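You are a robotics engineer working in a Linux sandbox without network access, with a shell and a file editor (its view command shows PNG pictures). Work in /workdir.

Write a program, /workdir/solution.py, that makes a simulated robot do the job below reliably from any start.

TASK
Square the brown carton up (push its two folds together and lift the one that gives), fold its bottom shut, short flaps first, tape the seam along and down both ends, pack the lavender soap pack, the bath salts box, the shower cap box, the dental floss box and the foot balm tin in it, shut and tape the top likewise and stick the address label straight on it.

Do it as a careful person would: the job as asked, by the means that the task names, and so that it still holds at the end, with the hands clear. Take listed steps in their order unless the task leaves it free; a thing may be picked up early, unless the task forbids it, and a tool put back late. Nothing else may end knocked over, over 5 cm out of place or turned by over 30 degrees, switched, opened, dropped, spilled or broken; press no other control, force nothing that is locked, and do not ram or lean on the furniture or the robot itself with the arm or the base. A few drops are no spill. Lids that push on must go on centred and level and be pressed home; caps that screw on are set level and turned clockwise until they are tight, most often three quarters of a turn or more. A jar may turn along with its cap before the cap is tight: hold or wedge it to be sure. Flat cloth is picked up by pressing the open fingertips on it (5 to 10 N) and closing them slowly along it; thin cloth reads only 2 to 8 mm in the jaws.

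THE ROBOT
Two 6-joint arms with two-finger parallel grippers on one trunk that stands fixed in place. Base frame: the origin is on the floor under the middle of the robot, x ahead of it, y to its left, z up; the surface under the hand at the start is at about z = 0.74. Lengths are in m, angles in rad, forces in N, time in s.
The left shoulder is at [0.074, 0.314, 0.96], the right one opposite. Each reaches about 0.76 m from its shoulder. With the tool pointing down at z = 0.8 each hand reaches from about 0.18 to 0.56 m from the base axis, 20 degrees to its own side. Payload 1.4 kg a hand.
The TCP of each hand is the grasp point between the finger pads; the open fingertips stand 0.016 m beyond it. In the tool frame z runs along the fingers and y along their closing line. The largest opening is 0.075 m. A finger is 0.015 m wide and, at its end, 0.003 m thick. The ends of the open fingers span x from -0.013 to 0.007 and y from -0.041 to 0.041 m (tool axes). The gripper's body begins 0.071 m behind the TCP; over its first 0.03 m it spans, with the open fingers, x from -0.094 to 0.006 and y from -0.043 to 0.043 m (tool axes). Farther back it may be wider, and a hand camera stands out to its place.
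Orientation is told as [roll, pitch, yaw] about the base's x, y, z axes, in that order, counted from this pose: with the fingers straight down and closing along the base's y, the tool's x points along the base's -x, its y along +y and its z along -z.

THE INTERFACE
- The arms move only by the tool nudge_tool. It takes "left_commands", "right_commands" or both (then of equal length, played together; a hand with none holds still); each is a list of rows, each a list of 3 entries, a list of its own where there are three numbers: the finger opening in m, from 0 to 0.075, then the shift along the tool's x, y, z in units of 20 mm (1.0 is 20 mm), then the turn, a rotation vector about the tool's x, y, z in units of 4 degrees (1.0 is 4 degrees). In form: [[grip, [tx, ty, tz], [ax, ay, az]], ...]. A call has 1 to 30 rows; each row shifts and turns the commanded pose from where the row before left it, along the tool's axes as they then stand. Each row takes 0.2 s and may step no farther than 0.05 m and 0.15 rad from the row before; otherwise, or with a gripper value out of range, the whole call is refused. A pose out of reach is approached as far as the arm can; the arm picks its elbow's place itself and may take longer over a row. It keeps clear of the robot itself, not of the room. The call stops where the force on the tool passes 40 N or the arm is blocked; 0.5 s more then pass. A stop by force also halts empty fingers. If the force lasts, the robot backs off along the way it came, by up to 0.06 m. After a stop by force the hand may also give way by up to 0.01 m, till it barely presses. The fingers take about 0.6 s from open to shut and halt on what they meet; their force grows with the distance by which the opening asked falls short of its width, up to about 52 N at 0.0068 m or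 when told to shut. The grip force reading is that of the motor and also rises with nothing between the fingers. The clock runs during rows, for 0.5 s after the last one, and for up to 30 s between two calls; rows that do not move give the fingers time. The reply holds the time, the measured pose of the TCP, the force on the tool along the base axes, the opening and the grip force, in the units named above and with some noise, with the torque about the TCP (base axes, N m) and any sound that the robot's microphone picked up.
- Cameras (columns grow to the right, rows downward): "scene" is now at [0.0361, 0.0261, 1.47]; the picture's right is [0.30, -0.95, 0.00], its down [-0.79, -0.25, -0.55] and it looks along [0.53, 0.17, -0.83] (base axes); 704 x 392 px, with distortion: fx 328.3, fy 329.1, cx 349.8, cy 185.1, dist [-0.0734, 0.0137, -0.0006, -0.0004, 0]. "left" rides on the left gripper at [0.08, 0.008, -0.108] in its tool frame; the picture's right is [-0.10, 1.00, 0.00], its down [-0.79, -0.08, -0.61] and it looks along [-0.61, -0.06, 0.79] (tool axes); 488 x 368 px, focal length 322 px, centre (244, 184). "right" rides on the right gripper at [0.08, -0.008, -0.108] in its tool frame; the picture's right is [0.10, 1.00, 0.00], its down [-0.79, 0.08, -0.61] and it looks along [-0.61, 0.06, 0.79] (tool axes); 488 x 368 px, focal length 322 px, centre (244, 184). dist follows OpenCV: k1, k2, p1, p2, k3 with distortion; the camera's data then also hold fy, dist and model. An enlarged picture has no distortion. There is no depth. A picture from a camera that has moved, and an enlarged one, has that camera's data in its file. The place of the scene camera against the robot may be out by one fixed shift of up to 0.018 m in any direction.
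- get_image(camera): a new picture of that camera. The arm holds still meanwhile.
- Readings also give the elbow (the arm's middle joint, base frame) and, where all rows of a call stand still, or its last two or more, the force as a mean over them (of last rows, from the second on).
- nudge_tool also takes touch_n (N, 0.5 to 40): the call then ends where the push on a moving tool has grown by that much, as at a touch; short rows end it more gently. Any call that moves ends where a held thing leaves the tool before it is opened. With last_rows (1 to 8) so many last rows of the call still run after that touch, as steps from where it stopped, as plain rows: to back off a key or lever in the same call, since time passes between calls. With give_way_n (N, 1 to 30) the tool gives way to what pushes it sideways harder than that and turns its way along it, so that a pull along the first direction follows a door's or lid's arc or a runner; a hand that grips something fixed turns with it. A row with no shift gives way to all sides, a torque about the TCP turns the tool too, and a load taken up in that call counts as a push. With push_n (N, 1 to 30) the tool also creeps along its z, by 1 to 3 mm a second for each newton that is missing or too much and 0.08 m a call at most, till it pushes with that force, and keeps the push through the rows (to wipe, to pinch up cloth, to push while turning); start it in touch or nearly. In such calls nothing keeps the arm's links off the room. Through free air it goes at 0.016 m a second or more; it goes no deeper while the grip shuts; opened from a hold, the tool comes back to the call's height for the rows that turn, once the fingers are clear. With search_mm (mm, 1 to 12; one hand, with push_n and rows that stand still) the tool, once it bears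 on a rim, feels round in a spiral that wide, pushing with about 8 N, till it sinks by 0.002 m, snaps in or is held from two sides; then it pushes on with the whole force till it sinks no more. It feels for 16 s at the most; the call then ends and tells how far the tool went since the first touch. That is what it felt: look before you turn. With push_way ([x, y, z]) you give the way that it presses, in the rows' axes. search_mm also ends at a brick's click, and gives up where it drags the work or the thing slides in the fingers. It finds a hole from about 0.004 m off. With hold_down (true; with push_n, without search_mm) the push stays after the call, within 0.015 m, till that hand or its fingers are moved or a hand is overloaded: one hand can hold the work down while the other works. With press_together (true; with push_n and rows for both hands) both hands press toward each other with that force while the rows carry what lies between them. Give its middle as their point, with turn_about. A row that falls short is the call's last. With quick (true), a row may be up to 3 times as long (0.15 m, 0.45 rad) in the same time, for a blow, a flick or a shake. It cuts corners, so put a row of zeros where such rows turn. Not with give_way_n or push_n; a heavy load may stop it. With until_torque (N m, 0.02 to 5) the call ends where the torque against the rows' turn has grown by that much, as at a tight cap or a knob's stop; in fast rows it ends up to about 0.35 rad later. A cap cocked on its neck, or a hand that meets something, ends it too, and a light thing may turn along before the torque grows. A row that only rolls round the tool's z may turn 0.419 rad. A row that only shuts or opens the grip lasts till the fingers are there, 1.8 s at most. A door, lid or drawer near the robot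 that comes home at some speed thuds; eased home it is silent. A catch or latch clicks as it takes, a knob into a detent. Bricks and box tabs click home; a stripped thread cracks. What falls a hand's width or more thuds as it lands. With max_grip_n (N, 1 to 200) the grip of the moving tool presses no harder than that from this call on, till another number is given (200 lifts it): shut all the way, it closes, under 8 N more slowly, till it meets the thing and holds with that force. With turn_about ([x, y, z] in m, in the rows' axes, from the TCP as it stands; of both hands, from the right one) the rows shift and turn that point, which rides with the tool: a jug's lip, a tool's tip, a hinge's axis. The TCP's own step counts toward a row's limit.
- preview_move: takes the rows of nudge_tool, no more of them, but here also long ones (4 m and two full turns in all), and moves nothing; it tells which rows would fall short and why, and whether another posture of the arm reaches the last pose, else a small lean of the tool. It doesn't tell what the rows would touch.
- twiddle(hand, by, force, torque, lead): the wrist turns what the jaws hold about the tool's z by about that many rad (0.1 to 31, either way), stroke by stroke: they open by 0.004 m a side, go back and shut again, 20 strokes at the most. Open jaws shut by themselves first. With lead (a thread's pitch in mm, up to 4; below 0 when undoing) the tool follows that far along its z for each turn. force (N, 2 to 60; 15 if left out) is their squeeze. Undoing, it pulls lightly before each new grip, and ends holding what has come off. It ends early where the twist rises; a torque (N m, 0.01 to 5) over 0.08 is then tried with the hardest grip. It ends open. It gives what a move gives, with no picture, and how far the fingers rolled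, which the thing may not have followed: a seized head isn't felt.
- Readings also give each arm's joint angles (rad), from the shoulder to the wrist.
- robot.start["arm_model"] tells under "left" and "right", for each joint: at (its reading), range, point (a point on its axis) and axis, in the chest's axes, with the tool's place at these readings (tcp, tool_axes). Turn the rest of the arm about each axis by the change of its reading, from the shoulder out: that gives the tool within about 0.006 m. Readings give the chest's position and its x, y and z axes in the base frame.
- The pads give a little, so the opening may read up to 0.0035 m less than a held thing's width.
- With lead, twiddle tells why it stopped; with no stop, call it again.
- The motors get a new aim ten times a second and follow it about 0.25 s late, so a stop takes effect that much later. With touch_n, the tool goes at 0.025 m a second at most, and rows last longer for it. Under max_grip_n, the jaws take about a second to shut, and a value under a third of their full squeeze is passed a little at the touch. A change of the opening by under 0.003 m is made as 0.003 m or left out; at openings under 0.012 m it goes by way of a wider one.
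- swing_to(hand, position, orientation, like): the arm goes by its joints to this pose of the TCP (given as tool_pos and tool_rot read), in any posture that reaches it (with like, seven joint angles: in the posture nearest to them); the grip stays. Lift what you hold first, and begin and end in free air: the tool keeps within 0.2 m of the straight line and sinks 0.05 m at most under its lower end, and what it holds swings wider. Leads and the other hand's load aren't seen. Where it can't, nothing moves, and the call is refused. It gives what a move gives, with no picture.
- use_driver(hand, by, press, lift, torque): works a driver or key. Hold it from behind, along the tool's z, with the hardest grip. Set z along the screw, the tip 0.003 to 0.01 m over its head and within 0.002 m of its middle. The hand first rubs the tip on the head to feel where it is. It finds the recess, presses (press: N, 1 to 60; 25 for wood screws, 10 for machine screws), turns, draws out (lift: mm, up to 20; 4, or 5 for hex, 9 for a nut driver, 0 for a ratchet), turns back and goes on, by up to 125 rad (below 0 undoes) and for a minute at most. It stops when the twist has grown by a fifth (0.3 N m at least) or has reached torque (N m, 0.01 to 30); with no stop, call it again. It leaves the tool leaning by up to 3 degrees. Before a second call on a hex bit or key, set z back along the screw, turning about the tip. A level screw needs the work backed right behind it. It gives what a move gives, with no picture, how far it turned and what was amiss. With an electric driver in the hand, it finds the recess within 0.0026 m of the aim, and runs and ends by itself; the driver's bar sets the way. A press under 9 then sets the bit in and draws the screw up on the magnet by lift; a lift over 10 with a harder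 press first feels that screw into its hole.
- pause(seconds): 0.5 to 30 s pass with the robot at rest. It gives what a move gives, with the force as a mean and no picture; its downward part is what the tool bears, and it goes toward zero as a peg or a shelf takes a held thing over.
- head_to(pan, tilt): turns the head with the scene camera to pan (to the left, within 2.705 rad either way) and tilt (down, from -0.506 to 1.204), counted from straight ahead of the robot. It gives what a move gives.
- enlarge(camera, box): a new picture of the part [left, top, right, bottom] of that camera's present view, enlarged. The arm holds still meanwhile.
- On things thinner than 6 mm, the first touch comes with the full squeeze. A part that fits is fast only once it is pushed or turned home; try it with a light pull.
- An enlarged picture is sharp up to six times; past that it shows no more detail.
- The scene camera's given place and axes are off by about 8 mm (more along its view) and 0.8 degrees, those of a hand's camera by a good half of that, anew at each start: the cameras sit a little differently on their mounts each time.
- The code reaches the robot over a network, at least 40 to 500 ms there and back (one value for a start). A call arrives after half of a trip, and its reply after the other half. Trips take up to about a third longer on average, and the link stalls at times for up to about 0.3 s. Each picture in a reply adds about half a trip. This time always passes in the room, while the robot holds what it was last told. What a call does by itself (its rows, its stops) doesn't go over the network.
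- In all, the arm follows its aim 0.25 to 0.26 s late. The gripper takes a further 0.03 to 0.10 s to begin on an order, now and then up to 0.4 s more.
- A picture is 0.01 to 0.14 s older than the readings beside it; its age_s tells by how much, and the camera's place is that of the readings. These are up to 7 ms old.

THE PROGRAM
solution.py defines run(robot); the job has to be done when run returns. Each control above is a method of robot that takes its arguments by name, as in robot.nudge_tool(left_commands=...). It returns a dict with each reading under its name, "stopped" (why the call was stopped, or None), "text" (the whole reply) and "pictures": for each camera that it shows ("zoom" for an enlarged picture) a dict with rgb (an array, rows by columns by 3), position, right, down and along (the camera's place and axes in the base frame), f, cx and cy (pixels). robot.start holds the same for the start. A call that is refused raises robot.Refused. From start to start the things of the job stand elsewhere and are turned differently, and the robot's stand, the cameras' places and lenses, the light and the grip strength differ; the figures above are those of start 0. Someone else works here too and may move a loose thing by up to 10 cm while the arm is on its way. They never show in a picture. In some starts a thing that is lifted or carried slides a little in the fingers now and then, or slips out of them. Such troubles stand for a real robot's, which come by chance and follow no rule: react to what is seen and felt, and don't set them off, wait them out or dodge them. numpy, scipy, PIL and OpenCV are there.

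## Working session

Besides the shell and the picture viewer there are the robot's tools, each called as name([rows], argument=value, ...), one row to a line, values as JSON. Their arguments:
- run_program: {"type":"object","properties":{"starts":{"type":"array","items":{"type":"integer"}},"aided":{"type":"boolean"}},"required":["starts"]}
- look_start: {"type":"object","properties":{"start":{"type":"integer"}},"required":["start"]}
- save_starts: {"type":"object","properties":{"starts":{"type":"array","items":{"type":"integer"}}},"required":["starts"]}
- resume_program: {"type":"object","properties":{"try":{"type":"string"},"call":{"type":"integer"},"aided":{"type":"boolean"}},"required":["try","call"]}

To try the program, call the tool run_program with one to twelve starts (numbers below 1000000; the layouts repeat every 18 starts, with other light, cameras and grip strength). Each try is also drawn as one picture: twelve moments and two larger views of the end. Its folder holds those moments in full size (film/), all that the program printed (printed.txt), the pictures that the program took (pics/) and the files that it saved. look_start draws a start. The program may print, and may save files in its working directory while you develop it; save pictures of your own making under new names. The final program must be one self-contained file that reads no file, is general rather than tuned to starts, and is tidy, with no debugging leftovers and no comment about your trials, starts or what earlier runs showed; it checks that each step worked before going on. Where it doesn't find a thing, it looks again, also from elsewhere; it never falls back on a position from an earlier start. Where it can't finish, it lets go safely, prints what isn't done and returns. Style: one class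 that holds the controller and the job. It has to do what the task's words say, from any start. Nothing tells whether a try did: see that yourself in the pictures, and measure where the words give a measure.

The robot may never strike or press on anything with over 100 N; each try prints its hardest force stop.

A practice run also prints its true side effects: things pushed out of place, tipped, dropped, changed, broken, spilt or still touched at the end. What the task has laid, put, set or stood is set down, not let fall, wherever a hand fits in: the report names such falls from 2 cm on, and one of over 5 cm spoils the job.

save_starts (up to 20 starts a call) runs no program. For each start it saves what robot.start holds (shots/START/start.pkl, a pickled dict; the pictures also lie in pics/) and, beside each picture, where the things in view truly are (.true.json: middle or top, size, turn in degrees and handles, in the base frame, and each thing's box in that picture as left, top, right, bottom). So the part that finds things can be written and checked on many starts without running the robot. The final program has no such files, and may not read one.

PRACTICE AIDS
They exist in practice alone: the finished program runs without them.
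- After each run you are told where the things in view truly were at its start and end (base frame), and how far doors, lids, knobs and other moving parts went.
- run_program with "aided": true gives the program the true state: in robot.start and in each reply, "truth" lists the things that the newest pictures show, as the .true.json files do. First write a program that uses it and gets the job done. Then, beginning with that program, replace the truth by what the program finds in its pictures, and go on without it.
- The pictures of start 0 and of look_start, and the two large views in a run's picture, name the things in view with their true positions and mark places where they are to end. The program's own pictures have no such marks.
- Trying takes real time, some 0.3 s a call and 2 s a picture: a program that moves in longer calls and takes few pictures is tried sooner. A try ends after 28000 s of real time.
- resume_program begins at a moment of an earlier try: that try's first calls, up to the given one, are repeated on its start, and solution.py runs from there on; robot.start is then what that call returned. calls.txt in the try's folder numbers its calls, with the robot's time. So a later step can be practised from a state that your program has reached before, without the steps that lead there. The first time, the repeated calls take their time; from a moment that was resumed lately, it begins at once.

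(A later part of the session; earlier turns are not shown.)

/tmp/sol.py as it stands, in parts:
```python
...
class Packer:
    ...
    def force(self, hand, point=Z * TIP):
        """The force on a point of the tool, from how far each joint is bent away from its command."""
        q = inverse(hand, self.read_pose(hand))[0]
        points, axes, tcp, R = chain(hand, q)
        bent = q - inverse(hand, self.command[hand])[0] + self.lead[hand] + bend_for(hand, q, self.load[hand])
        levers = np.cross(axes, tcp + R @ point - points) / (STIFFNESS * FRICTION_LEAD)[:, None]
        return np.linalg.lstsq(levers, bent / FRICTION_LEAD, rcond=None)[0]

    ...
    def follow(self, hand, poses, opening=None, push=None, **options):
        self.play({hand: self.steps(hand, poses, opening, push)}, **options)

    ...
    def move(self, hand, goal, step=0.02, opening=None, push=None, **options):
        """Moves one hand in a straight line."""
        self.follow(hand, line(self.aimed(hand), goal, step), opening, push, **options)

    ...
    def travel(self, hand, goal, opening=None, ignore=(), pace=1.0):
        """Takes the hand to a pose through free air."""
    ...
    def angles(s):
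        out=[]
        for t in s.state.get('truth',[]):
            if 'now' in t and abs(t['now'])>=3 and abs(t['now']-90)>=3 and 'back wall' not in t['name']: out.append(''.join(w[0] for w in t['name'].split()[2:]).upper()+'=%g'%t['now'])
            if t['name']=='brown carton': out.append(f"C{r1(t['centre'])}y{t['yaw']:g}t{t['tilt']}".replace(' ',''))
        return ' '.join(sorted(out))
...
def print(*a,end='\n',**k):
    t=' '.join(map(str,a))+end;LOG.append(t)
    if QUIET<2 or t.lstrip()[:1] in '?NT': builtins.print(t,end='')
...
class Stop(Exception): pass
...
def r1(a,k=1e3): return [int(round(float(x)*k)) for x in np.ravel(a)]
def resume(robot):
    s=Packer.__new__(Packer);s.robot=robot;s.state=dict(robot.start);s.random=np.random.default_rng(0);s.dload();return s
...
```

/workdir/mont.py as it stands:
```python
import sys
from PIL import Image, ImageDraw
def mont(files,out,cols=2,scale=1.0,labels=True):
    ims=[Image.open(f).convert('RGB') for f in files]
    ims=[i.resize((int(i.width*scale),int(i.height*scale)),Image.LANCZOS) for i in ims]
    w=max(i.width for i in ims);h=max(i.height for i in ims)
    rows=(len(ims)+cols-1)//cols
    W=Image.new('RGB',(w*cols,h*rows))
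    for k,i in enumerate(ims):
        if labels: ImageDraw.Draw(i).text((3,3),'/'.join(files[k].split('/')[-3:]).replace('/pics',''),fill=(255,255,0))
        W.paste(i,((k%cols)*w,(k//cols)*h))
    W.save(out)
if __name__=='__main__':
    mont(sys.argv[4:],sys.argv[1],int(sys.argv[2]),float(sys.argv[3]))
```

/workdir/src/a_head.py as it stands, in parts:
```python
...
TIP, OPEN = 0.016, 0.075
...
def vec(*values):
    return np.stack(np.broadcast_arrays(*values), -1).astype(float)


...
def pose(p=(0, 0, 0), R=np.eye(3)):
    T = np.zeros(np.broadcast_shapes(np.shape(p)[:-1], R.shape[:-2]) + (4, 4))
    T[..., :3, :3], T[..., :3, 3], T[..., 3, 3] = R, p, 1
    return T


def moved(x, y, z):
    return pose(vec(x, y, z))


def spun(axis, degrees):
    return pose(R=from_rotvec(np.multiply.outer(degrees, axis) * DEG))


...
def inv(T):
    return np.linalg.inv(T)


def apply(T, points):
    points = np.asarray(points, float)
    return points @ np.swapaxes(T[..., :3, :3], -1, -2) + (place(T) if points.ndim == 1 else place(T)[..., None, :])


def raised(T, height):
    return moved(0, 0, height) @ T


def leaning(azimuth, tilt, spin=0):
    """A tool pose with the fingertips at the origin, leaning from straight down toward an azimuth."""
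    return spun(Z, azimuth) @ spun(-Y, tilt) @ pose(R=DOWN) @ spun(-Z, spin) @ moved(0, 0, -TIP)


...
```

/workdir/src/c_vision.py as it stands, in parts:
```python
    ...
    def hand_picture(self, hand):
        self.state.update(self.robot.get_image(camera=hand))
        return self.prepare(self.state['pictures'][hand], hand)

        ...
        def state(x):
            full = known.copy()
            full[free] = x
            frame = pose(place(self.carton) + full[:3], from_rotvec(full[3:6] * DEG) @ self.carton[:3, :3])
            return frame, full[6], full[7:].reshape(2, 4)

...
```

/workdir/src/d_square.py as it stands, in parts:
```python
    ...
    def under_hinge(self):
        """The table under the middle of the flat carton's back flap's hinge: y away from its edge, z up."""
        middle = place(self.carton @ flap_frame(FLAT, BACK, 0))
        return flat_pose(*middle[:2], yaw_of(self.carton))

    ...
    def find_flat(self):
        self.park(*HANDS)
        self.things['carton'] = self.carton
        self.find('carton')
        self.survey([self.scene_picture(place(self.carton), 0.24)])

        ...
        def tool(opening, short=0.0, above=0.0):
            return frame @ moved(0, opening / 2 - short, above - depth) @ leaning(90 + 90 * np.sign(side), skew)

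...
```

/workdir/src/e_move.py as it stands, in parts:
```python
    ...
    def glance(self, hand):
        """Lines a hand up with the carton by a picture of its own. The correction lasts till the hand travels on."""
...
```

```bash
cd /workdir && grep -n "^!pinch\|^pinch\|^roll" runs/102_start{2,8,9,10,11,12,13,15,16}/log.txt | sed 's/l\[[^ ]* //' | cut -c1-160; ls runs/102_start14/pics | grep png | head -40 | tr '\n' ' '; d=runs/102_start14/pics; python3 mont.py v/a.png 2 1.4 $d/076_right.png $d/081_right.png $d/121_right.png $d/140_right.png
```

```text
runs/102_start2/log.txt:27:!pinch [-10] [1, 30, 52, 111]
runs/102_start2/log.txt:31:pinch r[64,0,98]F[-1,14,-3]w69.6 C[445,12,746]y-93t2 
runs/102_start2/log.txt:32:roll r[65,32,77]F[0,15,-1]w69.5 BBF=-51.5 C[446,12,746]y-93t2 
runs/102_start8/log.txt:27:!pinch [-10] [1, 30, 46, 105]
runs/102_start8/log.txt:30:pinch r[65,-1,97]F[0,14,-4]w69.3 C[457,-49,746]y-90t2 
runs/102_start8/log.txt:31:roll r[65,27,81]F[0,14,-1]w69.3 BBF=-45.1 C[458,-50,746]y-91t2 
runs/102_start9/log.txt:31:!pinch [-10] [1, 30, 57, 115]
runs/102_start9/log.txt:34:pinch r[65,-1,99]F[-1,14,-3]w68.8 C[403,-14,746]y-90t2 
runs/102_start9/log.txt:35:roll r[67,24,75]F[0,12,1]w68.8 BBF=-54.4 C[404,-14,746]y-91t2 
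runs/102_start10/log.txt:27:!pinch [-10] [0, 15, 51, 111]
runs/102_start10/log.txt:30:pinch r[63,-1,100]F[0,16,-3]w65.8 C[416,-123,746]y-95t2 
runs/102_start10/log.txt:31:roll r[65,32,80]F[1,17,-2]w65.8 BBF=-50.4 C[417,-123,746]y-95t2 
runs/102_start11/log.txt:24:!pinch [55] [-1, 15, 47, 107]
runs/102_start11/log.txt:27:pinch r[131,-3,98]F[0,18,-4]w67.6 C[372,-54,746]y-75t2 
runs/102_start11/log.txt:28:roll r[132,28,80]F[0,18,-3]w67.3 BBF=-45.5 C[372,-54,746]y-75t2 
runs/102_start12/log.txt:24:!pinch [55] [1, 16, 60, 120]
runs/102_start12/log.txt:27:pinch r[130,-3,96]F[1,20,-3]w68.3  
runs/102_start12/log.txt:28:roll r[132,31,73]F[1,15,0]w68.3 BBF=-57.7 
runs/102_start13/log.txt:25:!pinch [-10] [1, 23, 55, 114]
runs/102_start13/log.txt:28:pinch r[67,1,96]F[0,17,-4]w65.5 C[427,-110,746]y-103t2 
runs/102_start13/log.txt:29:roll r[66,37,74]F[1,16,-2]w65.5 BBF=-54 C[427,-110,746]y-104t2 
runs/102_start15/log.txt:24:!pinch [55] [1, 30, 56, 115]
runs/102_start15/log.txt:27:pinch r[134,-4,94]F[-1,14,-6]w71.0 C[511,48,746]y-107t2 
runs/102_start15/log.txt:28:roll r[131,35,73]F[0,16,-3]w69.4 BBF=-54.8 C[511,48,746]y-107t2 
runs/102_start16/log.txt:24:!pinch [-10] [1, 30, 46, 105]
runs/102_start16/log.txt:27:pinch r[63,0,98]F[-1,17,-2]w70.7 C[504,-92,746]y-99t2 
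runs/102_start16/log.txt:28:roll r[65,26,81]F[0,15,-1]w70.7 BBF=-45.7 C[505,-93,746]y-99t2 
000_left.png 000_right.png 000_scene.png 007_scene.png 008_zoom.png 010_scene.png 011_zoom.png 012_zoom.png 015_left.png 017_left.png 020_left.png 022_left.png 025_left.png 027_left.png 033_right.png 035_right.png 037_right.png 040_right.png 042_right.png 045_right.png 048_zoom.png 049_zoom.png 051_zoom.png 052_zoom.png 056_right.png 071_zoom.png 073_zoom.png 074_zoom.png 076_right.png 081_right.png 089_zoom.png 090_zoom.png 093_zoom.png 094_zoom.png 097_right.png 101_right.png 108_zoom.png 109_zoom.png 113_zoom.png 114_zoom.png 
```

View /workdir/v/a.png

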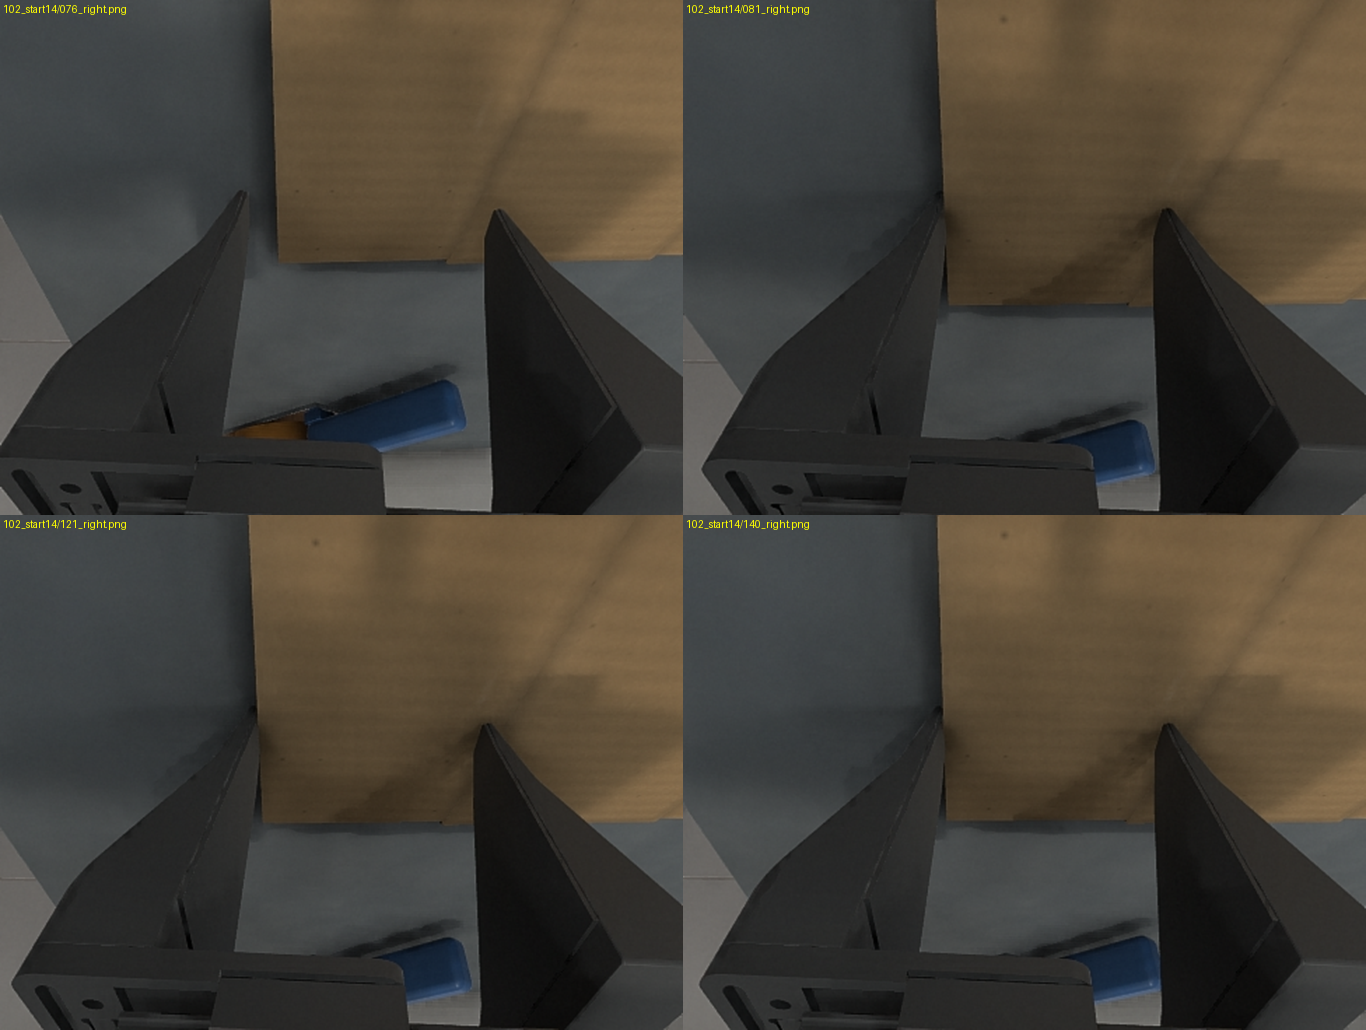

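```bash
cd /workdir && cat src/x_dev.py; cat mk.sh; cat src/w_job.py; cat e.py; grep -n "def glance" -A16 src/e_move.py
```

```text
    # dev helpers
    def truth(s,name):
        for t in s.state.get('truth',[]):
            if t['name']==name: return t
    def dfound(s,name,p):
        t=s.truth({'carton':'brown carton','gun':'blue tape gun','label':'address label'}.get(name,name));F=s.things[name];e=''
        if t:
            G=flat_pose(*t['centre'][:2],t['yaw']);G=G@moved(.075,0,0) if name=='carton' else G@spun(Z,90) if name=='label' else G
            e=r1(place(F)[:2]-place(G)[:2])+[round(wrap(yaw_of(F)-yaw_of(G),180 if name in GOODS else 360))]
        print('found',name.split()[0],(p['hand'] or 's')[0],r1(F[:2,3])+[round(yaw_of(F))],e,round(s.misfit*1e3))
    def dstep(s,n,name):
        if n<getattr(s,'dfirst',0): return True
        if n>LAST: raise Stop()
        s.dfirst=n;s.dn=0
        if n: s.dsave('s%d'%n)
        print('\n#',n,name,'t=%d'%s.state['clock'],'cpu=%d'%time.process_time())
    def dtrouble(s,t):
        import traceback
        print('? step',s.dfirst,str(t)[:150],*[f'{f.name}:{f.lineno}' for f in traceback.extract_tb(t.__traceback__)[1:]][:4]);s.dn+=1
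        if s.overview is not None: s.scene_picture()
        if s.dn>=TRIES: raise Stop()
    def angles(s):
        out=[]
        for t in s.state.get('truth',[]):
            if 'now' in t and abs(t['now'])>=3 and abs(t['now']-90)>=3 and 'back wall' not in t['name']: out.append(''.join(w[0] for w in t['name'].split()[2:]).upper()+'=%g'%t['now'])
            if t['name']=='brown carton': out.append(f"C{r1(t['centre'])}y{t['yaw']:g}t{t['tilt']}".replace(' ',''))
        return ' '.join(sorted(out))
    def dsave(s,tag):
        d={k:v for k,v in s.__dict__.items() if k not in('robot','state')}
        d['overview']={k:(v if k in('f','cx','cy','pose','given','hand') else np.zeros((392,704,0))) for k,v in d['overview'].items()}
        s.state.update(s.robot.pause(seconds=.5));d['_clock']=s.state['clock']
        pickle.dump(d,open(tag+'.pkl','wb'))
    def dcheck(s):
        (c,r),(d,t)=[arm_balls(h,inverse(h,s.command[h])[0],s.opening[h]) for h in HANDS]
        g=ball_gap(c,r,d,t)
        m=min(inverse(h,s.command[h])[1] for h in HANDS)
        p=min((block_distance(o,a[4:])-b[4:]).min() for o in s.room['robot'] for a,b in((c,r),(d,t)))
        f=sys._getframe()
        while f.f_back and f.f_code.co_name in('dcheck','play','move','follow'):f=f.f_back
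        if g<.012 or m<.012 or p<.008: print('!cmdgap',r1([g,m,p]),f.f_code.co_name,f.f_lineno)
    def dwatch(s):
        W=s.__dict__.setdefault('dw',{});f=sys._getframe(2);names=[]
        while f and f.f_code.co_name not in('work','go','run'):
            if f.f_code.co_name not in('play','move','follow','<lambda>'): names.append(f'{f.f_code.co_name}:{f.f_lineno}')
            f=f.f_back
        who=' '.join(names[:3]);mine=[c[0] for c in s.carried.values() if c]
        for t in s.state.get('truth',[]):
            n=t['name']
            if 'centre' not in t or 'now' in t or 'inside' in n or 'plug' in n: continue
            v=np.r_[np.array(t['centre'])*1e3,t.get('yaw',0),t.get('tilt',0)];d=v-W.setdefault(n,v);d[3]=wrap(d[3])
            if np.abs(d).max()>3:
                W[n]=v
                busy=any(w.split(':')[0] in('tip_over','carry','drag','slide_flat','square_up') for w in names[:2]) and not who.startswith('travel')
                if any(m in n for m in mine) or busy and ('carton' in n or n in s.packed): continue
                print('MOVED',n,r1(d,1),who)
    def dheld(s,name):
        t,c=s.truth(name),s.truth('brown carton')
        if t and c:
            mine=s.tool('left')@inv(s.carried['left'][1])@moved(0,0,s.sizes[name][2]/2);front=s.carton@wall_frame(90.,0)@moved(0,-CARD/2,0)
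            print('!held err',r1((np.array(t['centre'])-c['centre']-place(mine)+place(front))@floor_of(s.carton)[:3,:3]))
    def dload(s):
        import base64
        s.load=dict.fromkeys(HANDS);s.stands=[];s.sizes=dict(GOODS);s.trims={h:np.zeros(6) for h in HANDS};s.__dict__.update(pickle.loads(base64.b64decode(STATE)))
        if 'gun_home' in s.__dict__: s.homes={'gun':s.gun_home}
    def rollrep(s,S):
        RP=apply(inv(TAPING),ROLLER);L=inv(S)@s.tool('right')@inv(TAPING)
        print('[',*r1(s.roller(S)),'t',*r1(s.rolling[7:]),s.state.get('text','').partition('heard:')[2].split('\n')[0],end=']')
    def rep(s,t,w=.22,P=None,C=None):
        C=s.carton if C is None else C
        if w: s.scene_picture(place(C) if P is None else P,w)
        print(t,*[f"{h[0]}{r1(apply(inv(C),s.tip(h)))}F{r1(s.force(h)@C[:3,:3],1)}w{s.state[h+'_grip_width']*1e3:.1f}".replace(' ','') for h in HANDS],s.angles(),s.state['stopped'][:60] if s.state.get('stopped') else '')

import pickle,json,time,sys,builtins
LOG=[]
def print(*a,end='\n',**k):
    t=' '.join(map(str,a))+end;LOG.append(t)
    if QUIET<2 or t.lstrip()[:1] in '?NT': builtins.print(t,end='')
QUIET=0
LAST,TRIES=99,4
class Stop(Exception): pass
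def go(robot):
    s=resume(robot) if 'STATE' in globals() else Packer(robot)
    try: s.work()
    except Stop: pass
    finally: open('log.txt','w').write(''.join(LOG))
    return s
np.set_printoptions(precision=4,suppress=True,linewidth=170)
def r1(a,k=1e3): return [int(round(float(x)*k)) for x in np.ravel(a)]
def resume(robot):
    s=Packer.__new__(Packer);s.robot=robot;s.state=dict(robot.start);s.random=np.random.default_rng(0);s.dload();return s
#!/bin/bash
# mk.sh e.py [run tag]  : with run+tag embeds that saved state and prints the call to resume from
cd /workdir; cat src/[a-w]_*.py src/x_dev.py "$1" > solution.py
if [ -n "$2" ]; then python3 - "$2" "$3" <<'PY'
import sys,glob,base64,pickle,re
d=glob.glob('/workdir/runs/'+sys.argv[1]+'*')[0];f=glob.glob(d+'/**/'+sys.argv[2]+'.pkl',recursive=True)[0];b=open(f,'rb').read()
open('/workdir/solution.py','a').write('\nSTATE=%r\n'%base64.b64encode(b))
c=pickle.loads(b)['_clock'];print(d,c,[l.strip()[:70] for l in open(d+'/calls.txt') if 'pause' in l and any(abs(float(x)-c)<.8 for x in re.findall(r'\d+\.\d+',l))])
PY
fi
python3 -m py_compile solution.py

    # ---------------------------------------------------------------- the job

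    def let_go(self):
        """Sets down what the hands carry, opens them and takes them clear."""
        taken = [carried[0] for carried in self.carried.values() if carried]
        for hand in HANDS:
            with suppress(Trouble, self.robot.Refused):
                if self.carried[hand] and self.holding(hand):
                    self.lay(hand, self.things[self.carried[hand][0]])
                self.release(hand, min(self.state[hand + '_grip_width'] + 0.022, OPEN))
                if self.clearance(hand, self.aim[hand], more=self.panels()) < 0.02:
                    ways = [self.aimed(hand) @ moved(0, 0, -0.05), raised(self.aimed(hand), 0.05)]
                    self.move(hand, max(ways, key=lambda T: min(inverse(hand, T)[1], 0)), 0.012)
                self.park(hand)
        if self.shear != FLAT:
            with suppress(Trouble):
                self.look_over(10, 4)
        for name in taken:
            with suppress(Trouble):
                if name not in GOODS or not self.lies_in_carton(name):
                    self.find(name)

    def shutting(self, end, peak):
        return [(f'folding the short flaps of the {end}', self.fold_short_flaps, peak),
                (f'folding the front flap of the {end}', self.crease, FRONT),
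                (f'folding the back flap of the {end}', self.crease, BACK), (f'taping the {end}', self.tape)]

    def work(self):
        """Does the steps in their order. A step that goes wrong is tried again."""
        steps = [('finding the things', self.look_round),
                 ('laying the tape gun ready', lambda: self.move_gun(self.turning_place())),
                 ('squaring the carton up', self.square_up), *self.shutting('bottom', 150),
                 ('turning the carton over', self.turn_over),
                 *((f'packing the {name}', self.pack, name) for row in ROWS for name in row), *self.shutting('top', 138),
                 ('laying the label on', self.stick_label), ('pressing the label', self.press_label),
                 ('putting the tape gun back', lambda: self.move_gun(self.homes['gun']))]
        for number, (name, step, *arguments) in enumerate(steps):
            if self.dstep(number, name): continue
            for self.failures in range(5):
                try:
                    step(*arguments)
                    break
                except (Trouble, self.robot.Refused) as trouble:
                    reason = trouble
                    self.dtrouble(trouble)
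                    self.let_go()
            else:
                print(f'Not done, because {reason}:', ', '.join(name for name, *_ in steps[number:]))
                return
        print('The carton is packed, taped and labelled.')
TRIES=4;QUIET=2
def run(robot): s=go(robot)
52:    def glance(self, hand):
53-        """Lines a hand up with the carton by a picture of its own. The correction lasts till the hand travels on."""
54-        picture, spread = self.hand_picture(hand), np.r_[POSTURE_ERRORS, np.where(self.flaps[UPPER] < 75, 2, 0.01)]
55-
56-        def flaps(x):
57-            return self.flaps + [x[6:], [0] * 4]
58-
59-        def camera(picture, x):
60-            return self.camera_of(picture, {hand: self.errors[hand] + np.r_[x[:6], np.zeros(6)]})
61-
62-        first = np.r_[self.rough_errors([picture], POSTURE_ERRORS), np.zeros(4)]
63-        x, (share,) = self.fit_outline([picture], lambda x: placed(self.carton, carton_panels(self.shear, flaps(x))),
64-                                       np.zeros(10), spread, (14, 10, 6, 4, 3), camera, first)
65-        print('!glance', hand, r1((apply(forward(hand, self.aim[hand] + x[:6]), Z * .04) - apply(self.aimed(hand), Z * .04)) @ self.aimed(hand)[:3, :3]), r1(x[6:], 1), r1([np.linalg.norm(x / spread) / 10, share], 100))
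66-        if share < 0.4:
67-            self.confirm()
68-            return
```

```bash
cd /workdir && cat > e1.py <<'E'
def trial(s,along,side,skew,tilt=7,shift=0,grip=12,N=20,top=14,ask=.056):
    contact=lambda o: vec(0.003,-np.sign(side)*o/2,TIP)
    def pinch(roll,o=.071):
        rolled=s.under_hinge()@moved(0,0,.008)@spun(-X,roll)@moved(along,-.0052+shift,.0036-.04*along)
        return rolled@spun(X,tilt)@leaning(90+90*np.sign(side),skew)@pose(Z*TIP-contact(o))
    press=np.r_[-N*Z,contact(.071)]
    s.travel('right',raised(pinch(0,OPEN),.025),OPEN);s.glance('right')
    start=pinch(0,OPEN)
    s.follow('right',raised(start,vec(.018,.011,.006,.003,.001,0)),OPEN)
    s.move('right',start,push=np.r_[-N*Z,contact(OPEN)])
    s.follow('right',[pinch(0)]*3,ask,press,max_grip_n=grip)
    out=[(0,round(s.state['right_grip_width']*1e3,1),s.state['right_finger_force'],r1(s.force('right',contact(.071))@s.under_hinge()[:3,:3],1))]
    for a in np.arange(3.5,top+.1,3.5):
        s.follow('right',[pinch(a)],push=np.r_[press,-s.under_hinge()[:3,0]*max(a/150,0)])
        out.append(round(s.state['right_grip_width']*1e3,1))
    s.hand_picture('right')
    print('T',along,side,skew,tilt,shift,grip,N,out,s.angles())
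    s.follow('right',[pinch(a) for a in np.linspace(top,0,5)],push=press)
    s.follow('right',raised(start,vec(0,0,.01,.02)),OPEN,max_grip_n=200)
def run(robot):
    s=resume(robot);s.find_flat()
    for a,k in (((.055,1,15),{}),((.055,1,15),dict(tilt=5)),((.055,1,15),dict(tilt=10)),((.055,1,15),dict(shift=.004)),((.055,1,15),dict(grip=16,N=25)),((.055,1,15),dict(grip=8)),((.055,1,15),dict(N=14)),
                ((.055,1,30),{}),((.055,1,0),{}),((-.01,1,15),{}),((.02,1,15),{}),((.055,1,15),{})):
        try: trial(s,*a,**k)
        except Trouble as t: print('T',t)
E
echo "QUIET=2" >> e1.py; ./mk.sh e1.py 102_start14 s2
```

```text
/workdir/runs/102_start14 92.4 ['58 92.4 s pause']
```

resume_program(try="102_start14", call=58, aided=true)

```text
start 14: the program ran to its end; ended at 251 s after 146 calls; force stops 0; side effects: none; picture: runs/103_start14/film.png
truly, at the start (base frame, m): brown carton middle [0.429, -0.108, 0.742], turned -83.0 degrees; lavender soap pack middle [0.305, 0.27, 0.754], turned 131.0 degrees; brown carton inside top [0.385, -0.114, 0.818], turned -83.0 degrees; bath salts box middle [0.377, 0.169, 0.759], turned 103.0 degrees; shower cap box middle [0.46, 0.124, 0.751], turned 115.0 degrees; dental floss box middle [0.401, 0.303, 0.75], turned -9.0 degrees; foot balm tin middle [0.355, 0.064, 0.752], turned 88.0 degrees; address label middle [0.651, -0.292, 0.815], turned -56.0 degrees; brown carton front bottom flap middle [0.341, -0.12, 0.742], turned to 0.0 degrees (shut 90.0, open 0.0); brown carton left bottom flap middle [0.34, -0.085, 0.748], turned to 0.0 degrees (shut 90.0, open 0.0); brown carton back bottom flap middle [0.36, -0.269, 0.751], turned to 0.0 degrees (shut 90.0, open 0.0); brown carton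 left wall middle [0.424, -0.074, 0.748], turned to 2.0 degrees (shut 90.0, open 0.0); brown carton back wall middle [0.448, -0.257, 0.751], turned to 178.0 degrees (shut 90.0, open 0.0); brown carton left top flap middle [0.509, -0.063, 0.748], turned to 0.0 degrees (shut 90.0, open 0.0); brown carton front top flap middle [0.517, -0.097, 0.742], turned to 0.0 degrees (shut 90.0, open 0.0); brown carton back top flap middle [0.536, -0.246, 0.751], turned to 0.0 degrees (shut 90.0, open 0.0)
truly, at the end (base frame, m): brown carton middle [0.43, -0.11, 0.742], turned -82.0 degrees; lavender soap pack middle [0.305, 0.27, 0.754], turned 131.0 degrees; brown carton inside top [0.386, -0.116, 0.818], turned -82.0 degrees; bath salts box middle [0.377, 0.169, 0.759], turned 103.0 degrees; shower cap box middle [0.46, 0.124, 0.751], turned 115.0 degrees; dental floss box middle [0.401, 0.303, 0.75], turned -9.0 degrees; foot balm tin middle [0.355, 0.064, 0.752], turned 88.0 degrees; address label middle [0.651, -0.292, 0.815], turned -56.0 degrees; brown carton right bottom flap middle [0.371, -0.304, 0.744], turned to 0.1 degrees (shut 90.0, open 0.0); brown carton back bottom flap middle [0.362, -0.27, 0.751], turned to 0.3 degrees (shut 90.0, open 0.0); brown carton back wall middle [0.45, -0.258, 0.751], turned to 178.0 degrees (shut 90.0, open 0.0); brown carton back top flap middle [0.538, -0.246, 0.751], turned to 0.0 degrees (shut 90.0, open 0.0); brown carton front bottom flap middle [0.342, -0.122, 0.742], turned to 0.4 degrees (shut 90.0, open 0.0); brown carton left bottom flap middle [0.341, -0.086, 0.748], turned to -0.0 degrees (shut 90.0, open 0.0); brown carton left wall middle [0.425, -0.075, 0.748], turned to 2.0 degrees (shut 90.0, open 0.0); brown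 carton front top flap middle [0.518, -0.098, 0.742], turned to 0.0 degrees (shut 90.0, open 0.0)
truly, parts that move: brown carton front bottom flap turns from 90 (shut) to 0 (open) degrees: 0 at the start, 0 to 0.4 on the way, 0.4 at the end; brown carton left bottom flap turns from 90 (shut) to 0 (open) degrees: 0 at the start, 0 to 0 on the way, -0 at the end; brown carton back bottom flap turns from 90 (shut) to 0 (open) degrees: 0 at the start, -14.4 to 0.6 on the way, 0.3 at the end; brown carton left wall turns from 90 (shut) to 0 (open) degrees: 2 at the start, 2 to 2 on the way, 2 at the end; brown carton back wall turns from 90 (shut) to 0 (open) degrees: 178 at the start, 178 to 178 on the way, 178 at the end; brown carton left top flap turns from 90 (shut) to 0 (open) degrees: 0 at the start, 0 to 0 on the way, 0 at the end; brown carton front top flap turns from 90 (shut) to 0 (open) degrees: 0 at the start, 0 to 0 on the way, 0 at the end; brown carton back top flap turns from 90 (shut) to 0 (open) degrees: 0 at the start, 0 to 0 on the way, 0 at the end
T 0.055 1 15 7 0 12 20 [(0, 69.2, 16.2, [0, 0, 19]), 69.2, 69.2, 69.2, 69.2] BBF=-13.1 C[430,-109,746]y-84t2
T 0.055 1 15 5 0 12 20 [(0, 71.0, 11.0, [0, 1, 18]), 71.0, 71.0, 71.0, 71.0] BBF=-13.5 C[428,-109,746]y-82t2
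T 0.055 1 15 10 0 12 20 [(0, 60.7, 12.8, [0, -2, 23]), 60.7, 60.7, 60.7, 60.7] BBF=-12 C[429,-109,746]y-83t2
T 0.055 1 15 7 0.004 12 20 [(0, 57.7, 0.0, [1, -3, 26]), 57.7, 54.8, 54.8, 54.8] C[429,-108,746]y-81t2
T 0.055 1 15 7 0 16 25 [(0, 68.4, 16.4, [0, 1, 22]), 68.4, 68.4, 68.4, 68.4] BBF=-12.6 C[429,-109,746]y-82t2
T 0.055 1 15 7 0 8 20 [(0, 69.2, 5.2, [0, 0, 20]), 66.2, 65.1, 65.5, 57.3] C[428,-110,746]y-82t2
T 0.055 1 15 7 0 12 14 [(0, 68.1, 8.7, [0, 0, 13]), 68.1, 68.1, 68.1, 68.1] BBF=-13.5 C[433,-112,746]y-85t2
T 0.055 1 30 7 0 12 20 [(0, 69.6, 7.0, [1, 0, 19]), 69.6, 68.1, 68.1, 68.1] BBF=-12.9 C[431,-111,746]y-84t2
T 0.055 1 0 7 0 12 20 [(0, 68.4, 14.8, [0, 0, 18]), 68.4, 68.4, 68.4, 68.4] BBF=-14.4 C[434,-111,746]y-85t2
T -0.01 1 15 7 0 12 20 [(0, 68.4, 13.9, [0, 0, 18]), 68.4, 68.4, 68.4, 68.4] BBF=-13.4 C[432,-111,746]y-85t2
T 0.02 1 15 7 0 12 20 [(0, 69.6, 14.2, [0, 1, 17]), 69.6, 69.6, 69.6, 69.6] BBF=-14.3 C[434,-111,746]y-85t2
T 0.055 1 15 7 0 12 20 [(0, 70.7, 8.2, [0, 0, 19]), 70.7, 70.7, 70.7, 70.7] BBF=-12.5 C[430,-110,746]y-83t2
```

```bash
cd /workdir && python3 - <<'E'
s=open('e1.py').read()
s=s.replace('''    for a in np.arange(3.5,top+.1,3.5):
        s.follow('right',[pinch(a)],push=np.r_[press,-s.under_hinge()[:3,0]*max(a/150,0)])
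        out.append(round(s.state['right_grip_width']*1e3,1))
''','''    for A in np.arange(3,top+.1,3).reshape(-1,3):
        s.follow('right',[pinch(a) for a in A],push=np.array([np.r_[press,-s.under_hinge()[:3,0]*a/150] for a in A]))
        out.append((round(s.state['right_grip_width']*1e3,1),s.state['right_finger_force']))
        if out[-1][0]<58: break
''').replace('top=14','top=45')
s=s.replace('''    s.follow('right',[pinch(a) for a in np.linspace(top,0,5)],push=press)
''','''    if out[-1][0]>58: raise Stop()
    s.follow('right',[pinch(a) for a in np.linspace(A[-1],0,6)],push=press)
''')
i=s.index('    for a,k in');j=s.index('        try: trial')
s=s[:i]+"    for a,k in (((.055,1,15),dict(shift=.002)),((.055,1,15),{}),((.055,1,15),dict(grip=16,N=25)),((.055,1,15),dict(grip=20,N=28))):\n"+s[j:].replace("print('T',t)","print('T',t)\n        except Stop: break")
open('e1.py','w').write(s)
E
./mk.sh e1.py 102_start14 s2; grep -n "glance" runs/102_start14/log.txt
```

```text
/workdir/runs/102_start14 92.4 ['58 92.4 s pause']
25:!glance right [0, 0, 0] [0, 0, 0, 0] [4, 103]
35:!glance right [-1, 0, 0] [0, 0, 0, 0] [3, 107]
45:!glance right [-1, 0, 0] [0, 0, 0, 0] [3, 104]
55:!glance right [-1, 0, 0] [0, 0, 0, 0] [3, 100]
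```

resume_program(try="102_start14", call=58, aided=true)

```text
start 14: the program ran to its end; ended at 108 s after 13 calls; force stops 0; side effects: pc carton back bottom is still touched; picture: runs/104_start14/film.png
truly, at the start (base frame, m): brown carton middle [0.429, -0.108, 0.742], turned -83.0 degrees; lavender soap pack middle [0.305, 0.27, 0.754], turned 131.0 degrees; brown carton inside top [0.385, -0.114, 0.818], turned -83.0 degrees; bath salts box middle [0.377, 0.169, 0.759], turned 103.0 degrees; shower cap box middle [0.46, 0.124, 0.751], turned 115.0 degrees; dental floss box middle [0.401, 0.303, 0.75], turned -9.0 degrees; foot balm tin middle [0.355, 0.064, 0.752], turned 88.0 degrees; address label middle [0.651, -0.292, 0.815], turned -56.0 degrees; brown carton front bottom flap middle [0.341, -0.12, 0.742], turned to 0.0 degrees (shut 90.0, open 0.0); brown carton left bottom flap middle [0.34, -0.085, 0.748], turned to 0.0 degrees (shut 90.0, open 0.0); brown carton back bottom flap middle [0.36, -0.269, 0.751], turned to 0.0 degrees (shut 90.0, open 0.0); brown carton left wall middle [0.424, -0.074, 0.748], turned to 2.0 degrees (shut 90.0, open 0.0); brown carton back wall middle [0.448, -0.257, 0.751], turned to 178.0 degrees (shut 90.0, open 0.0); brown carton left top flap middle [0.509, -0.063, 0.748], turned to 0.0 degrees (shut 90.0, open 0.0); brown carton front top flap middle [0.517, -0.097, 0.742], turned to 0.0 degrees (shut 90.0, open 0.0); brown carton back top flap middle [0.536, -0.246, 0.751], turned to 0.0 degrees (shut 90.0, open 0.0)
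truly, at the end (base frame, m): brown carton middle [0.43, -0.109, 0.746], turned -83.0 degrees; lavender soap pack middle [0.305, 0.27, 0.754], turned 131.0 degrees; brown carton inside top [0.386, -0.117, 0.822], turned -83.0 degrees; bath salts box middle [0.377, 0.169, 0.759], turned 103.0 degrees; shower cap box middle [0.46, 0.124, 0.751], turned 115.0 degrees; dental floss box middle [0.401, 0.303, 0.75], turned -9.0 degrees; foot balm tin middle [0.355, 0.064, 0.752], turned 88.0 degrees; address label middle [0.651, -0.292, 0.815], turned -56.0 degrees; brown carton right bottom flap middle [0.368, -0.303, 0.742], turned to 0.0 degrees (shut 90.0, open 0.0); brown carton back bottom flap middle [0.371, -0.268, 0.776], turned to -44.7 degrees (shut 90.0, open 0.0); brown carton back wall middle [0.448, -0.258, 0.749], turned to 178.0 degrees (shut 90.0, open 0.0); brown carton back top flap middle [0.536, -0.247, 0.749], turned to 0.0 degrees (shut 90.0, open 0.0); brown carton front bottom flap middle [0.342, -0.119, 0.746], turned to -0.0 degrees (shut 90.0, open 0.0); brown carton left bottom flap middle [0.341, -0.084, 0.753], turned to 0.0 degrees (shut 90.0, open 0.0); brown carton left wall middle [0.426, -0.074, 0.753], turned to 2.0 degrees (shut 90.0, open 0.0); brown carton front top flap middle [0.518, -0.098, 0.746], turned to -0.0 degrees (shut 90.0, open 0.0)
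truly, parts that move: brown carton front bottom flap turns from 90 (shut) to 0 (open) degrees: 0 at the start, 0 to 0 on the way, -0 at the end; brown carton left bottom flap turns from 90 (shut) to 0 (open) degrees: 0 at the start, 0 to 0 on the way, 0 at the end; brown carton back bottom flap turns from 90 (shut) to 0 (open) degrees: 0 at the start, -44.7 to 0 on the way, -44.7 at the end; brown carton left wall turns from 90 (shut) to 0 (open) degrees: 2 at the start, 2 to 2 on the way, 2 at the end; brown carton back wall turns from 90 (shut) to 0 (open) degrees: 178 at the start, 178 to 178 on the way, 178 at the end; brown carton left top flap turns from 90 (shut) to 0 (open) degrees: 0 at the start, 0 to 0 on the way, 0 at the end; brown carton front top flap turns from 90 (shut) to 0 (open) degrees: 0 at the start, 0 to 0 on the way, -0 at the end; brown carton back top flap turns from 90 (shut) to 0 (open) degrees: 0 at the start, 0 to 0 on the way, 0 at the end
T 0.055 1 15 7 0.002 12 20 [(0, 70.3, 10.3, [0, 0, 19]), (70.3, 10.3), (70.3, 10.7), (70.3, 10.4), (70.3, 10.1), (70.3, 10.1)] BBF=-44.7 C[430,-109,746]y-83t2
```

```bash
cd /workdir && python3 - <<'E'
s=open('e1.py').read()
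i=s.index('    for a,k in');j=s.index('        try: trial')
s=s[:i]+"    for a,k in (((.055,-1,15),dict(shift=-.002)),((.055,-1,15),{}),((.055,-1,15),dict(grip=16,N=25)),((.055,-1,15),dict(shift=.003)),((.055,-1,15),dict(grip=20,N=28))):\n"+s[j:]
open('e1.py','w').write(s)
E
./mk.sh e1.py 102_start14 s2
```

```text
/workdir/runs/102_start14 92.4 ['58 92.4 s pause']
```

resume_program(try="102_start14", call=58, aided=true)

```text
start 14: the program ran to its end; ended at 150 s after 48 calls; force stops 0; side effects: none; picture: runs/105_start14/film.png
truly, at the start (base frame, m): brown carton middle [0.429, -0.108, 0.742], turned -83.0 degrees; lavender soap pack middle [0.305, 0.27, 0.754], turned 131.0 degrees; brown carton inside top [0.385, -0.114, 0.818], turned -83.0 degrees; bath salts box middle [0.377, 0.169, 0.759], turned 103.0 degrees; shower cap box middle [0.46, 0.124, 0.751], turned 115.0 degrees; dental floss box middle [0.401, 0.303, 0.75], turned -9.0 degrees; foot balm tin middle [0.355, 0.064, 0.752], turned 88.0 degrees; address label middle [0.651, -0.292, 0.815], turned -56.0 degrees; brown carton front bottom flap middle [0.341, -0.12, 0.742], turned to 0.0 degrees (shut 90.0, open 0.0); brown carton left bottom flap middle [0.34, -0.085, 0.748], turned to 0.0 degrees (shut 90.0, open 0.0); brown carton back bottom flap middle [0.36, -0.269, 0.751], turned to 0.0 degrees (shut 90.0, open 0.0); brown carton left wall middle [0.424, -0.074, 0.748], turned to 2.0 degrees (shut 90.0, open 0.0); brown carton back wall middle [0.448, -0.257, 0.751], turned to 178.0 degrees (shut 90.0, open 0.0); brown carton left top flap middle [0.509, -0.063, 0.748], turned to 0.0 degrees (shut 90.0, open 0.0); brown carton front top flap middle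 [0.517, -0.097, 0.742], turned to 0.0 degrees (shut 90.0, open 0.0); brown carton back top flap middle [0.536, -0.246, 0.751], turned to 0.0 degrees (shut 90.0, open 0.0)
truly, at the end (base frame, m): brown carton middle [0.437, -0.115, 0.742], turned -89.0 degrees; lavender soap pack middle [0.305, 0.27, 0.754], turned 131.0 degrees; brown carton inside top [0.392, -0.116, 0.819], turned -89.0 degrees; bath salts box middle [0.377, 0.169, 0.759], turned 103.0 degrees; shower cap box middle [0.46, 0.124, 0.751], turned 115.0 degrees; dental floss box middle [0.401, 0.303, 0.75], turned -9.0 degrees; foot balm tin middle [0.355, 0.064, 0.752], turned 88.0 degrees; address label middle [0.651, -0.292, 0.815], turned -56.0 degrees; brown carton back bottom flap middle [0.351, -0.267, 0.751], turned to 0.4 degrees (shut 90.0, open 0.0); brown carton back wall middle [0.44, -0.264, 0.751], turned to 178.0 degrees (shut 90.0, open 0.0); brown carton back top flap middle [0.529, -0.262, 0.751], turned to 0.0 degrees (shut 90.0, open 0.0); brown carton front bottom flap middle [0.348, -0.117, 0.742], turned to 0.2 degrees (shut 90.0, open 0.0); brown carton left bottom flap middle [0.351, -0.081, 0.748], turned to 0.0 degrees (shut 90.0, open 0.0); brown carton left wall middle [0.436, -0.079, 0.748], turned to 2.0 degrees (shut 90.0, open 0.0); brown carton front top flap middle [0.525, -0.113, 0.742], turned to -0.0 degrees (shut 90.0, open 0.0); brown carton left top flap middle [0.521, -0.077, 0.748], turned to 0.0 degrees (shut 90.0, open 0.0)
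truly, parts that move: brown carton front bottom flap turns from 90 (shut) to 0 (open) degrees: 0 at the start, 0 to 0.2 on the way, 0.2 at the end; brown carton left bottom flap turns from 90 (shut) to 0 (open) degrees: 0 at the start, 0 to 0 on the way, 0 at the end; brown carton back bottom flap turns from 90 (shut) to 0 (open) degrees: 0 at the start, -8.4 to 0.5 on the way, 0.4 at the end; brown carton left wall turns from 90 (shut) to 0 (open) degrees: 2 at the start, 2 to 2 on the way, 2 at the end; brown carton back wall turns from 90 (shut) to 0 (open) degrees: 178 at the start, 178 to 178 on the way, 178 at the end; brown carton left top flap turns from 90 (shut) to 0 (open) degrees: 0 at the start, 0 to 0 on the way, 0 at the end; brown carton front top flap turns from 90 (shut) to 0 (open) degrees: 0 at the start, 0 to 0 on the way, -0 at the end; brown carton back top flap turns from 90 (shut) to 0 (open) degrees: 0 at the start, 0 to 0 on the way, 0 at the end
T 0.055 -1 15 7 -0.002 12 20 [(0, 64.8, 7.3, [0, 1, 18]), (55.5, 0.0)] C[430,-110,746]y-84t2
T 0.055 -1 15 7 0 12 20 [(0, 68.4, 12.6, [0, 1, 20]), (68.4, 12.8), (56.6, 0.0)] C[434,-113,746]y-87t2
T 0.055 -1 15 7 0 16 25 [(0, 55.9, 0.0, [0, -2, 29]), (56.2, 0.1)] C[437,-115,746]y-89t2
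T 0.055 -1 15 7 0.003 12 20 [(0, 57.0, 0.0, [0, -3, 25]), (57.3, 0.1)] C[437,-115,746]y-89t2
T 0.055 -1 15 7 0 20 28 [(0, 55.5, 0.1, [0, -1, 31]), (55.9, 0.0)] C[437,-115,746]y-89t2
```

```bash
cd /workdir && cat > e1.py <<'E'
def trial(s,along,side,skew,tilt=7,shift=0,grip=12,N=20,top=18,ask=.056,lead=0):
    contact=lambda o: vec(0.003,-np.sign(side)*o/2,TIP)
    def pinch(roll,o=.071):
        rolled=s.under_hinge()@moved(0,0,.008)@spun(-X,roll)@moved(along,-.0052+shift,.0036-.04*along)
        return rolled@spun(X,tilt)@leaning(90+90*np.sign(side),skew)@pose(Z*TIP-contact(o))
    def say():
        T=inv(s.under_hinge())@s.tool('right');w=s.state['right_grip_width']
        a,b=apply(T,contact(w)),apply(T,contact(-w))
        return f"w{w*1e3:.1f} g{s.state['right_finger_force']:.0f} in{r1(a[1:],1e4)} out{r1(b[1:],1e4)} F{r1(s.force('right',contact(.071))@s.under_hinge()[:3,:3],1)}".replace(', ',',')
    s.find_flat()
    press=np.r_[-N*Z,contact(.071)]
    s.travel('right',raised(pinch(0,OPEN),.025),OPEN);s.glance('right')
    start=pinch(0,OPEN)
    s.follow('right',raised(start,vec(.018,.011,.006,.003,.001,0)),OPEN)
    s.move('right',start,push=np.r_[-N*Z,contact(OPEN)]);out=[say()]
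    s.follow('right',[pinch(0)]*3,ask,press,max_grip_n=grip);out.append(say())
    for A in np.arange(3,top+.1,3).reshape(-1,3):
        s.follow('right',[pinch(a) for a in A],push=np.array([np.r_[press,-s.under_hinge()[:3,0]*a/150] for a in A]))
        out.append(say())
        if s.state['right_grip_width']<.058: break
    s.hand_picture('right')
    print('T',along,side,skew,tilt,shift,grip,N,'|'.join(out),s.angles())
    s.follow('right',[pinch(a) for a in np.linspace(A[-1],0,3)],OPEN,push=press)
    s.follow('right',raised(start,vec(0,.01,.02)),OPEN,max_grip_n=200)
def run(robot):
    s=resume(robot)
    for a,k in (((.055,-1,15),{}),((.055,-1,15),dict(grip=16,N=25)),((.055,-1,15),dict(tilt=4)),((.055,-1,15),dict(tilt=10)),((.055,-1,0),{}),((.055,-1,30),{}),((-.01,-1,15),{}),((.055,1,15),{}),((.055,1,15),dict(grip=16,N=25))):
        try: trial(s,*a,**k)
        except Trouble as t: print('T',t)
QUIET=2
E
./mk.sh e1.py 102_start14 s2
```

```text
/workdir/runs/102_start14 92.4 ['58 92.4 s pause']
```

resume_program(try="102_start14", call=58, aided=true)

```text
start 14: the program ran to its end; ended at 245 s after 123 calls; force stops 0; side effects: none; picture: runs/106_start14/film.png
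truly, at the start (base frame, m): brown carton middle [0.429, -0.108, 0.742], turned -83.0 degrees; lavender soap pack middle [0.305, 0.27, 0.754], turned 131.0 degrees; brown carton inside top [0.385, -0.114, 0.818], turned -83.0 degrees; bath salts box middle [0.377, 0.169, 0.759], turned 103.0 degrees; shower cap box middle [0.46, 0.124, 0.751], turned 115.0 degrees; dental floss box middle [0.401, 0.303, 0.75], turned -9.0 degrees; foot balm tin middle [0.355, 0.064, 0.752], turned 88.0 degrees; address label middle [0.651, -0.292, 0.815], turned -56.0 degrees; brown carton front bottom flap middle [0.341, -0.12, 0.742], turned to 0.0 degrees (shut 90.0, open 0.0); brown carton left bottom flap middle [0.34, -0.085, 0.748], turned to 0.0 degrees (shut 90.0, open 0.0); brown carton back bottom flap middle [0.36, -0.269, 0.751], turned to 0.0 degrees (shut 90.0, open 0.0); brown carton left wall middle [0.424, -0.074, 0.748], turned to 2.0 degrees (shut 90.0, open 0.0); brown carton back wall middle [0.448, -0.257, 0.751], turned to 178.0 degrees (shut 90.0, open 0.0); brown carton left top flap middle [0.509, -0.063, 0.748], turned to 0.0 degrees (shut 90.0, open 0.0); brown carton front top flap middle [0.517, -0.097, 0.742], turned to 0.0 degrees (shut 90.0, open 0.0); brown carton back top flap middle [0.536, -0.246, 0.751], turned to 0.0 degrees (shut 90.0, open 0.0)
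truly, at the end (base frame, m): brown carton middle [0.427, -0.116, 0.742], turned -90.0 degrees; lavender soap pack middle [0.305, 0.27, 0.754], turned 131.0 degrees; brown carton inside top [0.382, -0.116, 0.819], turned -90.0 degrees; bath salts box middle [0.377, 0.169, 0.759], turned 103.0 degrees; shower cap box middle [0.46, 0.124, 0.751], turned 115.0 degrees; dental floss box middle [0.401, 0.303, 0.75], turned -9.0 degrees; foot balm tin middle [0.355, 0.064, 0.752], turned 88.0 degrees; address label middle [0.651, -0.292, 0.815], turned -56.0 degrees; brown carton right bottom flap middle [0.341, -0.301, 0.745], turned to 1.3 degrees (shut 90.0, open 0.0); brown carton back bottom flap middle [0.338, -0.265, 0.752], turned to -2.4 degrees (shut 90.0, open 0.0); brown carton back wall middle [0.427, -0.266, 0.751], turned to 178.0 degrees (shut 90.0, open 0.0); brown carton back top flap middle [0.515, -0.266, 0.751], turned to 0.0 degrees (shut 90.0, open 0.0); brown carton front bottom flap middle [0.338, -0.116, 0.743], turned to 1.3 degrees (shut 90.0, open 0.0); brown carton left bottom flap middle [0.342, -0.08, 0.749], turned to -1.3 degrees (shut 90.0, open 0.0); brown carton left wall middle [0.427, -0.081, 0.748], turned to 2.0 degrees (shut 90.0, open 0.0); brown carton front top flap middle [0.516, -0.116, 0.742], turned to -0.0 degrees (shut 90.0, open 0.0)
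truly, parts that move: brown carton front bottom flap turns from 90 (shut) to 0 (open) degrees: 0 at the start, 0 to 1.7 on the way, 1.3 at the end; brown carton left bottom flap turns from 90 (shut) to 0 (open) degrees: 0 at the start, -1.3 to 0 on the way, -1.3 at the end; brown carton back bottom flap turns from 90 (shut) to 0 (open) degrees: 0 at the start, -17.4 to 0.3 on the way, -2.4 at the end; brown carton left wall turns from 90 (shut) to 0 (open) degrees: 2 at the start, 2 to 2 on the way, 2 at the end; brown carton back wall turns from 90 (shut) to 0 (open) degrees: 178 at the start, 178 to 178 on the way, 178 at the end; brown carton left top flap turns from 90 (shut) to 0 (open) degrees: 0 at the start, 0 to 0 on the way, 0 at the end; brown carton front top flap turns from 90 (shut) to 0 (open) degrees: 0 at the start, 0 to 0 on the way, -0 at the end; brown carton back top flap turns from 90 (shut) to 0 (open) degrees: 0 at the start, 0 to 0 on the way, 0 at the end
T 0.055 -1 15 7 0 12 20 w75.1 g1 in[-165,21] out[-913,-45] F[0,2,15]|w66.2 g14 in[-155,40] out[-814,-20] F[0,1,18]|w66.2 g14 in[-135,59] out[-796,95] F[0,1,17]|w66.2 g14 in[-118,78] out[-766,215] F[0,1,18] BBF=-17.1 C[430,-109,746]y-84t2
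T 0.055 -1 15 7 0 16 25 w75.1 g0 in[-187,-1] out[-936,-55] F[0,2,19]|w67.0 g16 in[-196,4] out[-864,-45] F[0,2,20]|w66.6 g13 in[-145,48] out[-810,87] F[0,2,21]|w66.6 g13 in[-121,70] out[-773,206] F[0,1,22] BBF=-15.6 C[432,-110,746]y-85t2
T 0.055 -1 15 4 0 12 20 w74.7 g0 in[-154,33] out[-900,5] F[0,1,16]|w67.0 g8 in[-136,44] out[-805,13] F[0,1,17]|w56.2 g0 in[-154,52] out[-713,111] F[0,1,17] C[433,-111,747]y-86t2
T 0.055 -1 15 10 0 12 20 w74.4 g0 in[-163,38] out[-901,-59] F[0,1,19]|w64.4 g12 in[-235,22] out[-875,-46] F[0,-1,21]|w62.2 g0 in[-211,50] out[-833,67] F[0,1,19]|w55.9 g0 in[-216,57] out[-767,154] F[0,1,16] C[432,-112,747]y-87t3
T 0.055 -1 0 7 0 12 20 w75.1 g0 in[-147,29] out[-895,-34] F[-1,1,16]|w67.0 g17 in[-155,35] out[-823,-20] F[0,1,17]|w67.0 g16 in[-145,51] out[-814,89] F[0,1,19]|w64.0 g0 in[-157,47] out[-782,187] F[0,1,16] C[434,-114,747]y-89t3
T 0.055 -1 30 7 0 12 20 w74.7 g0 in[-138,38] out[-882,-28] F[0,1,18]|w68.1 g11 in[-138,49] out[-816,-13] F[0,1,18]|w67.7 g10 in[-106,71] out[-782,107] F[0,1,18]|w67.7 g9 in[-91,85] out[-753,223] F[0,1,18] BBF=-16.6 C[431,-114,746]y-89t2
T -0.01 -1 15 7 0 12 20 w74.7 g1 in[-133,66] out[-877,-4] F[0,1,17]|w67.0 g10 in[-137,69] out[-805,9] F[0,1,18]|w67.0 g10 in[-125,85] out[-794,123] F[0,1,17]|w55.5 g0 in[-156,84] out[-699,201] F[0,1,16] C[430,-116,747]y-90t2
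T 0.055 1 15 7 0 12 20 w74.0 g0 in[-141,54] out[-878,-15] F[0,1,18]|w69.9 g11 in[-143,53] out[-839,-5] F[0,0,20]|w69.9 g11 in[-136,71] out[-834,118] F[0,0,19]|w69.9 g10 in[-117,89] out[-800,237] F[0,1,19] BBF=-17 C[429,-116,746]y-90t2
T 0.055 1 15 7 0 16 25 w74.0 g0 in[-198,15] out[-936,-39] F[0,2,20]|w69.2 g18 in[-222,10] out[-913,-31] F[0,1,22]|w69.2 g18 in[-178,49] out[-868,103] F[0,1,22]|w69.2 g17 in[-140,84] out[-816,233] F[0,1,23] BBF=-17.4 C[430,-117,746]y-92t2
```

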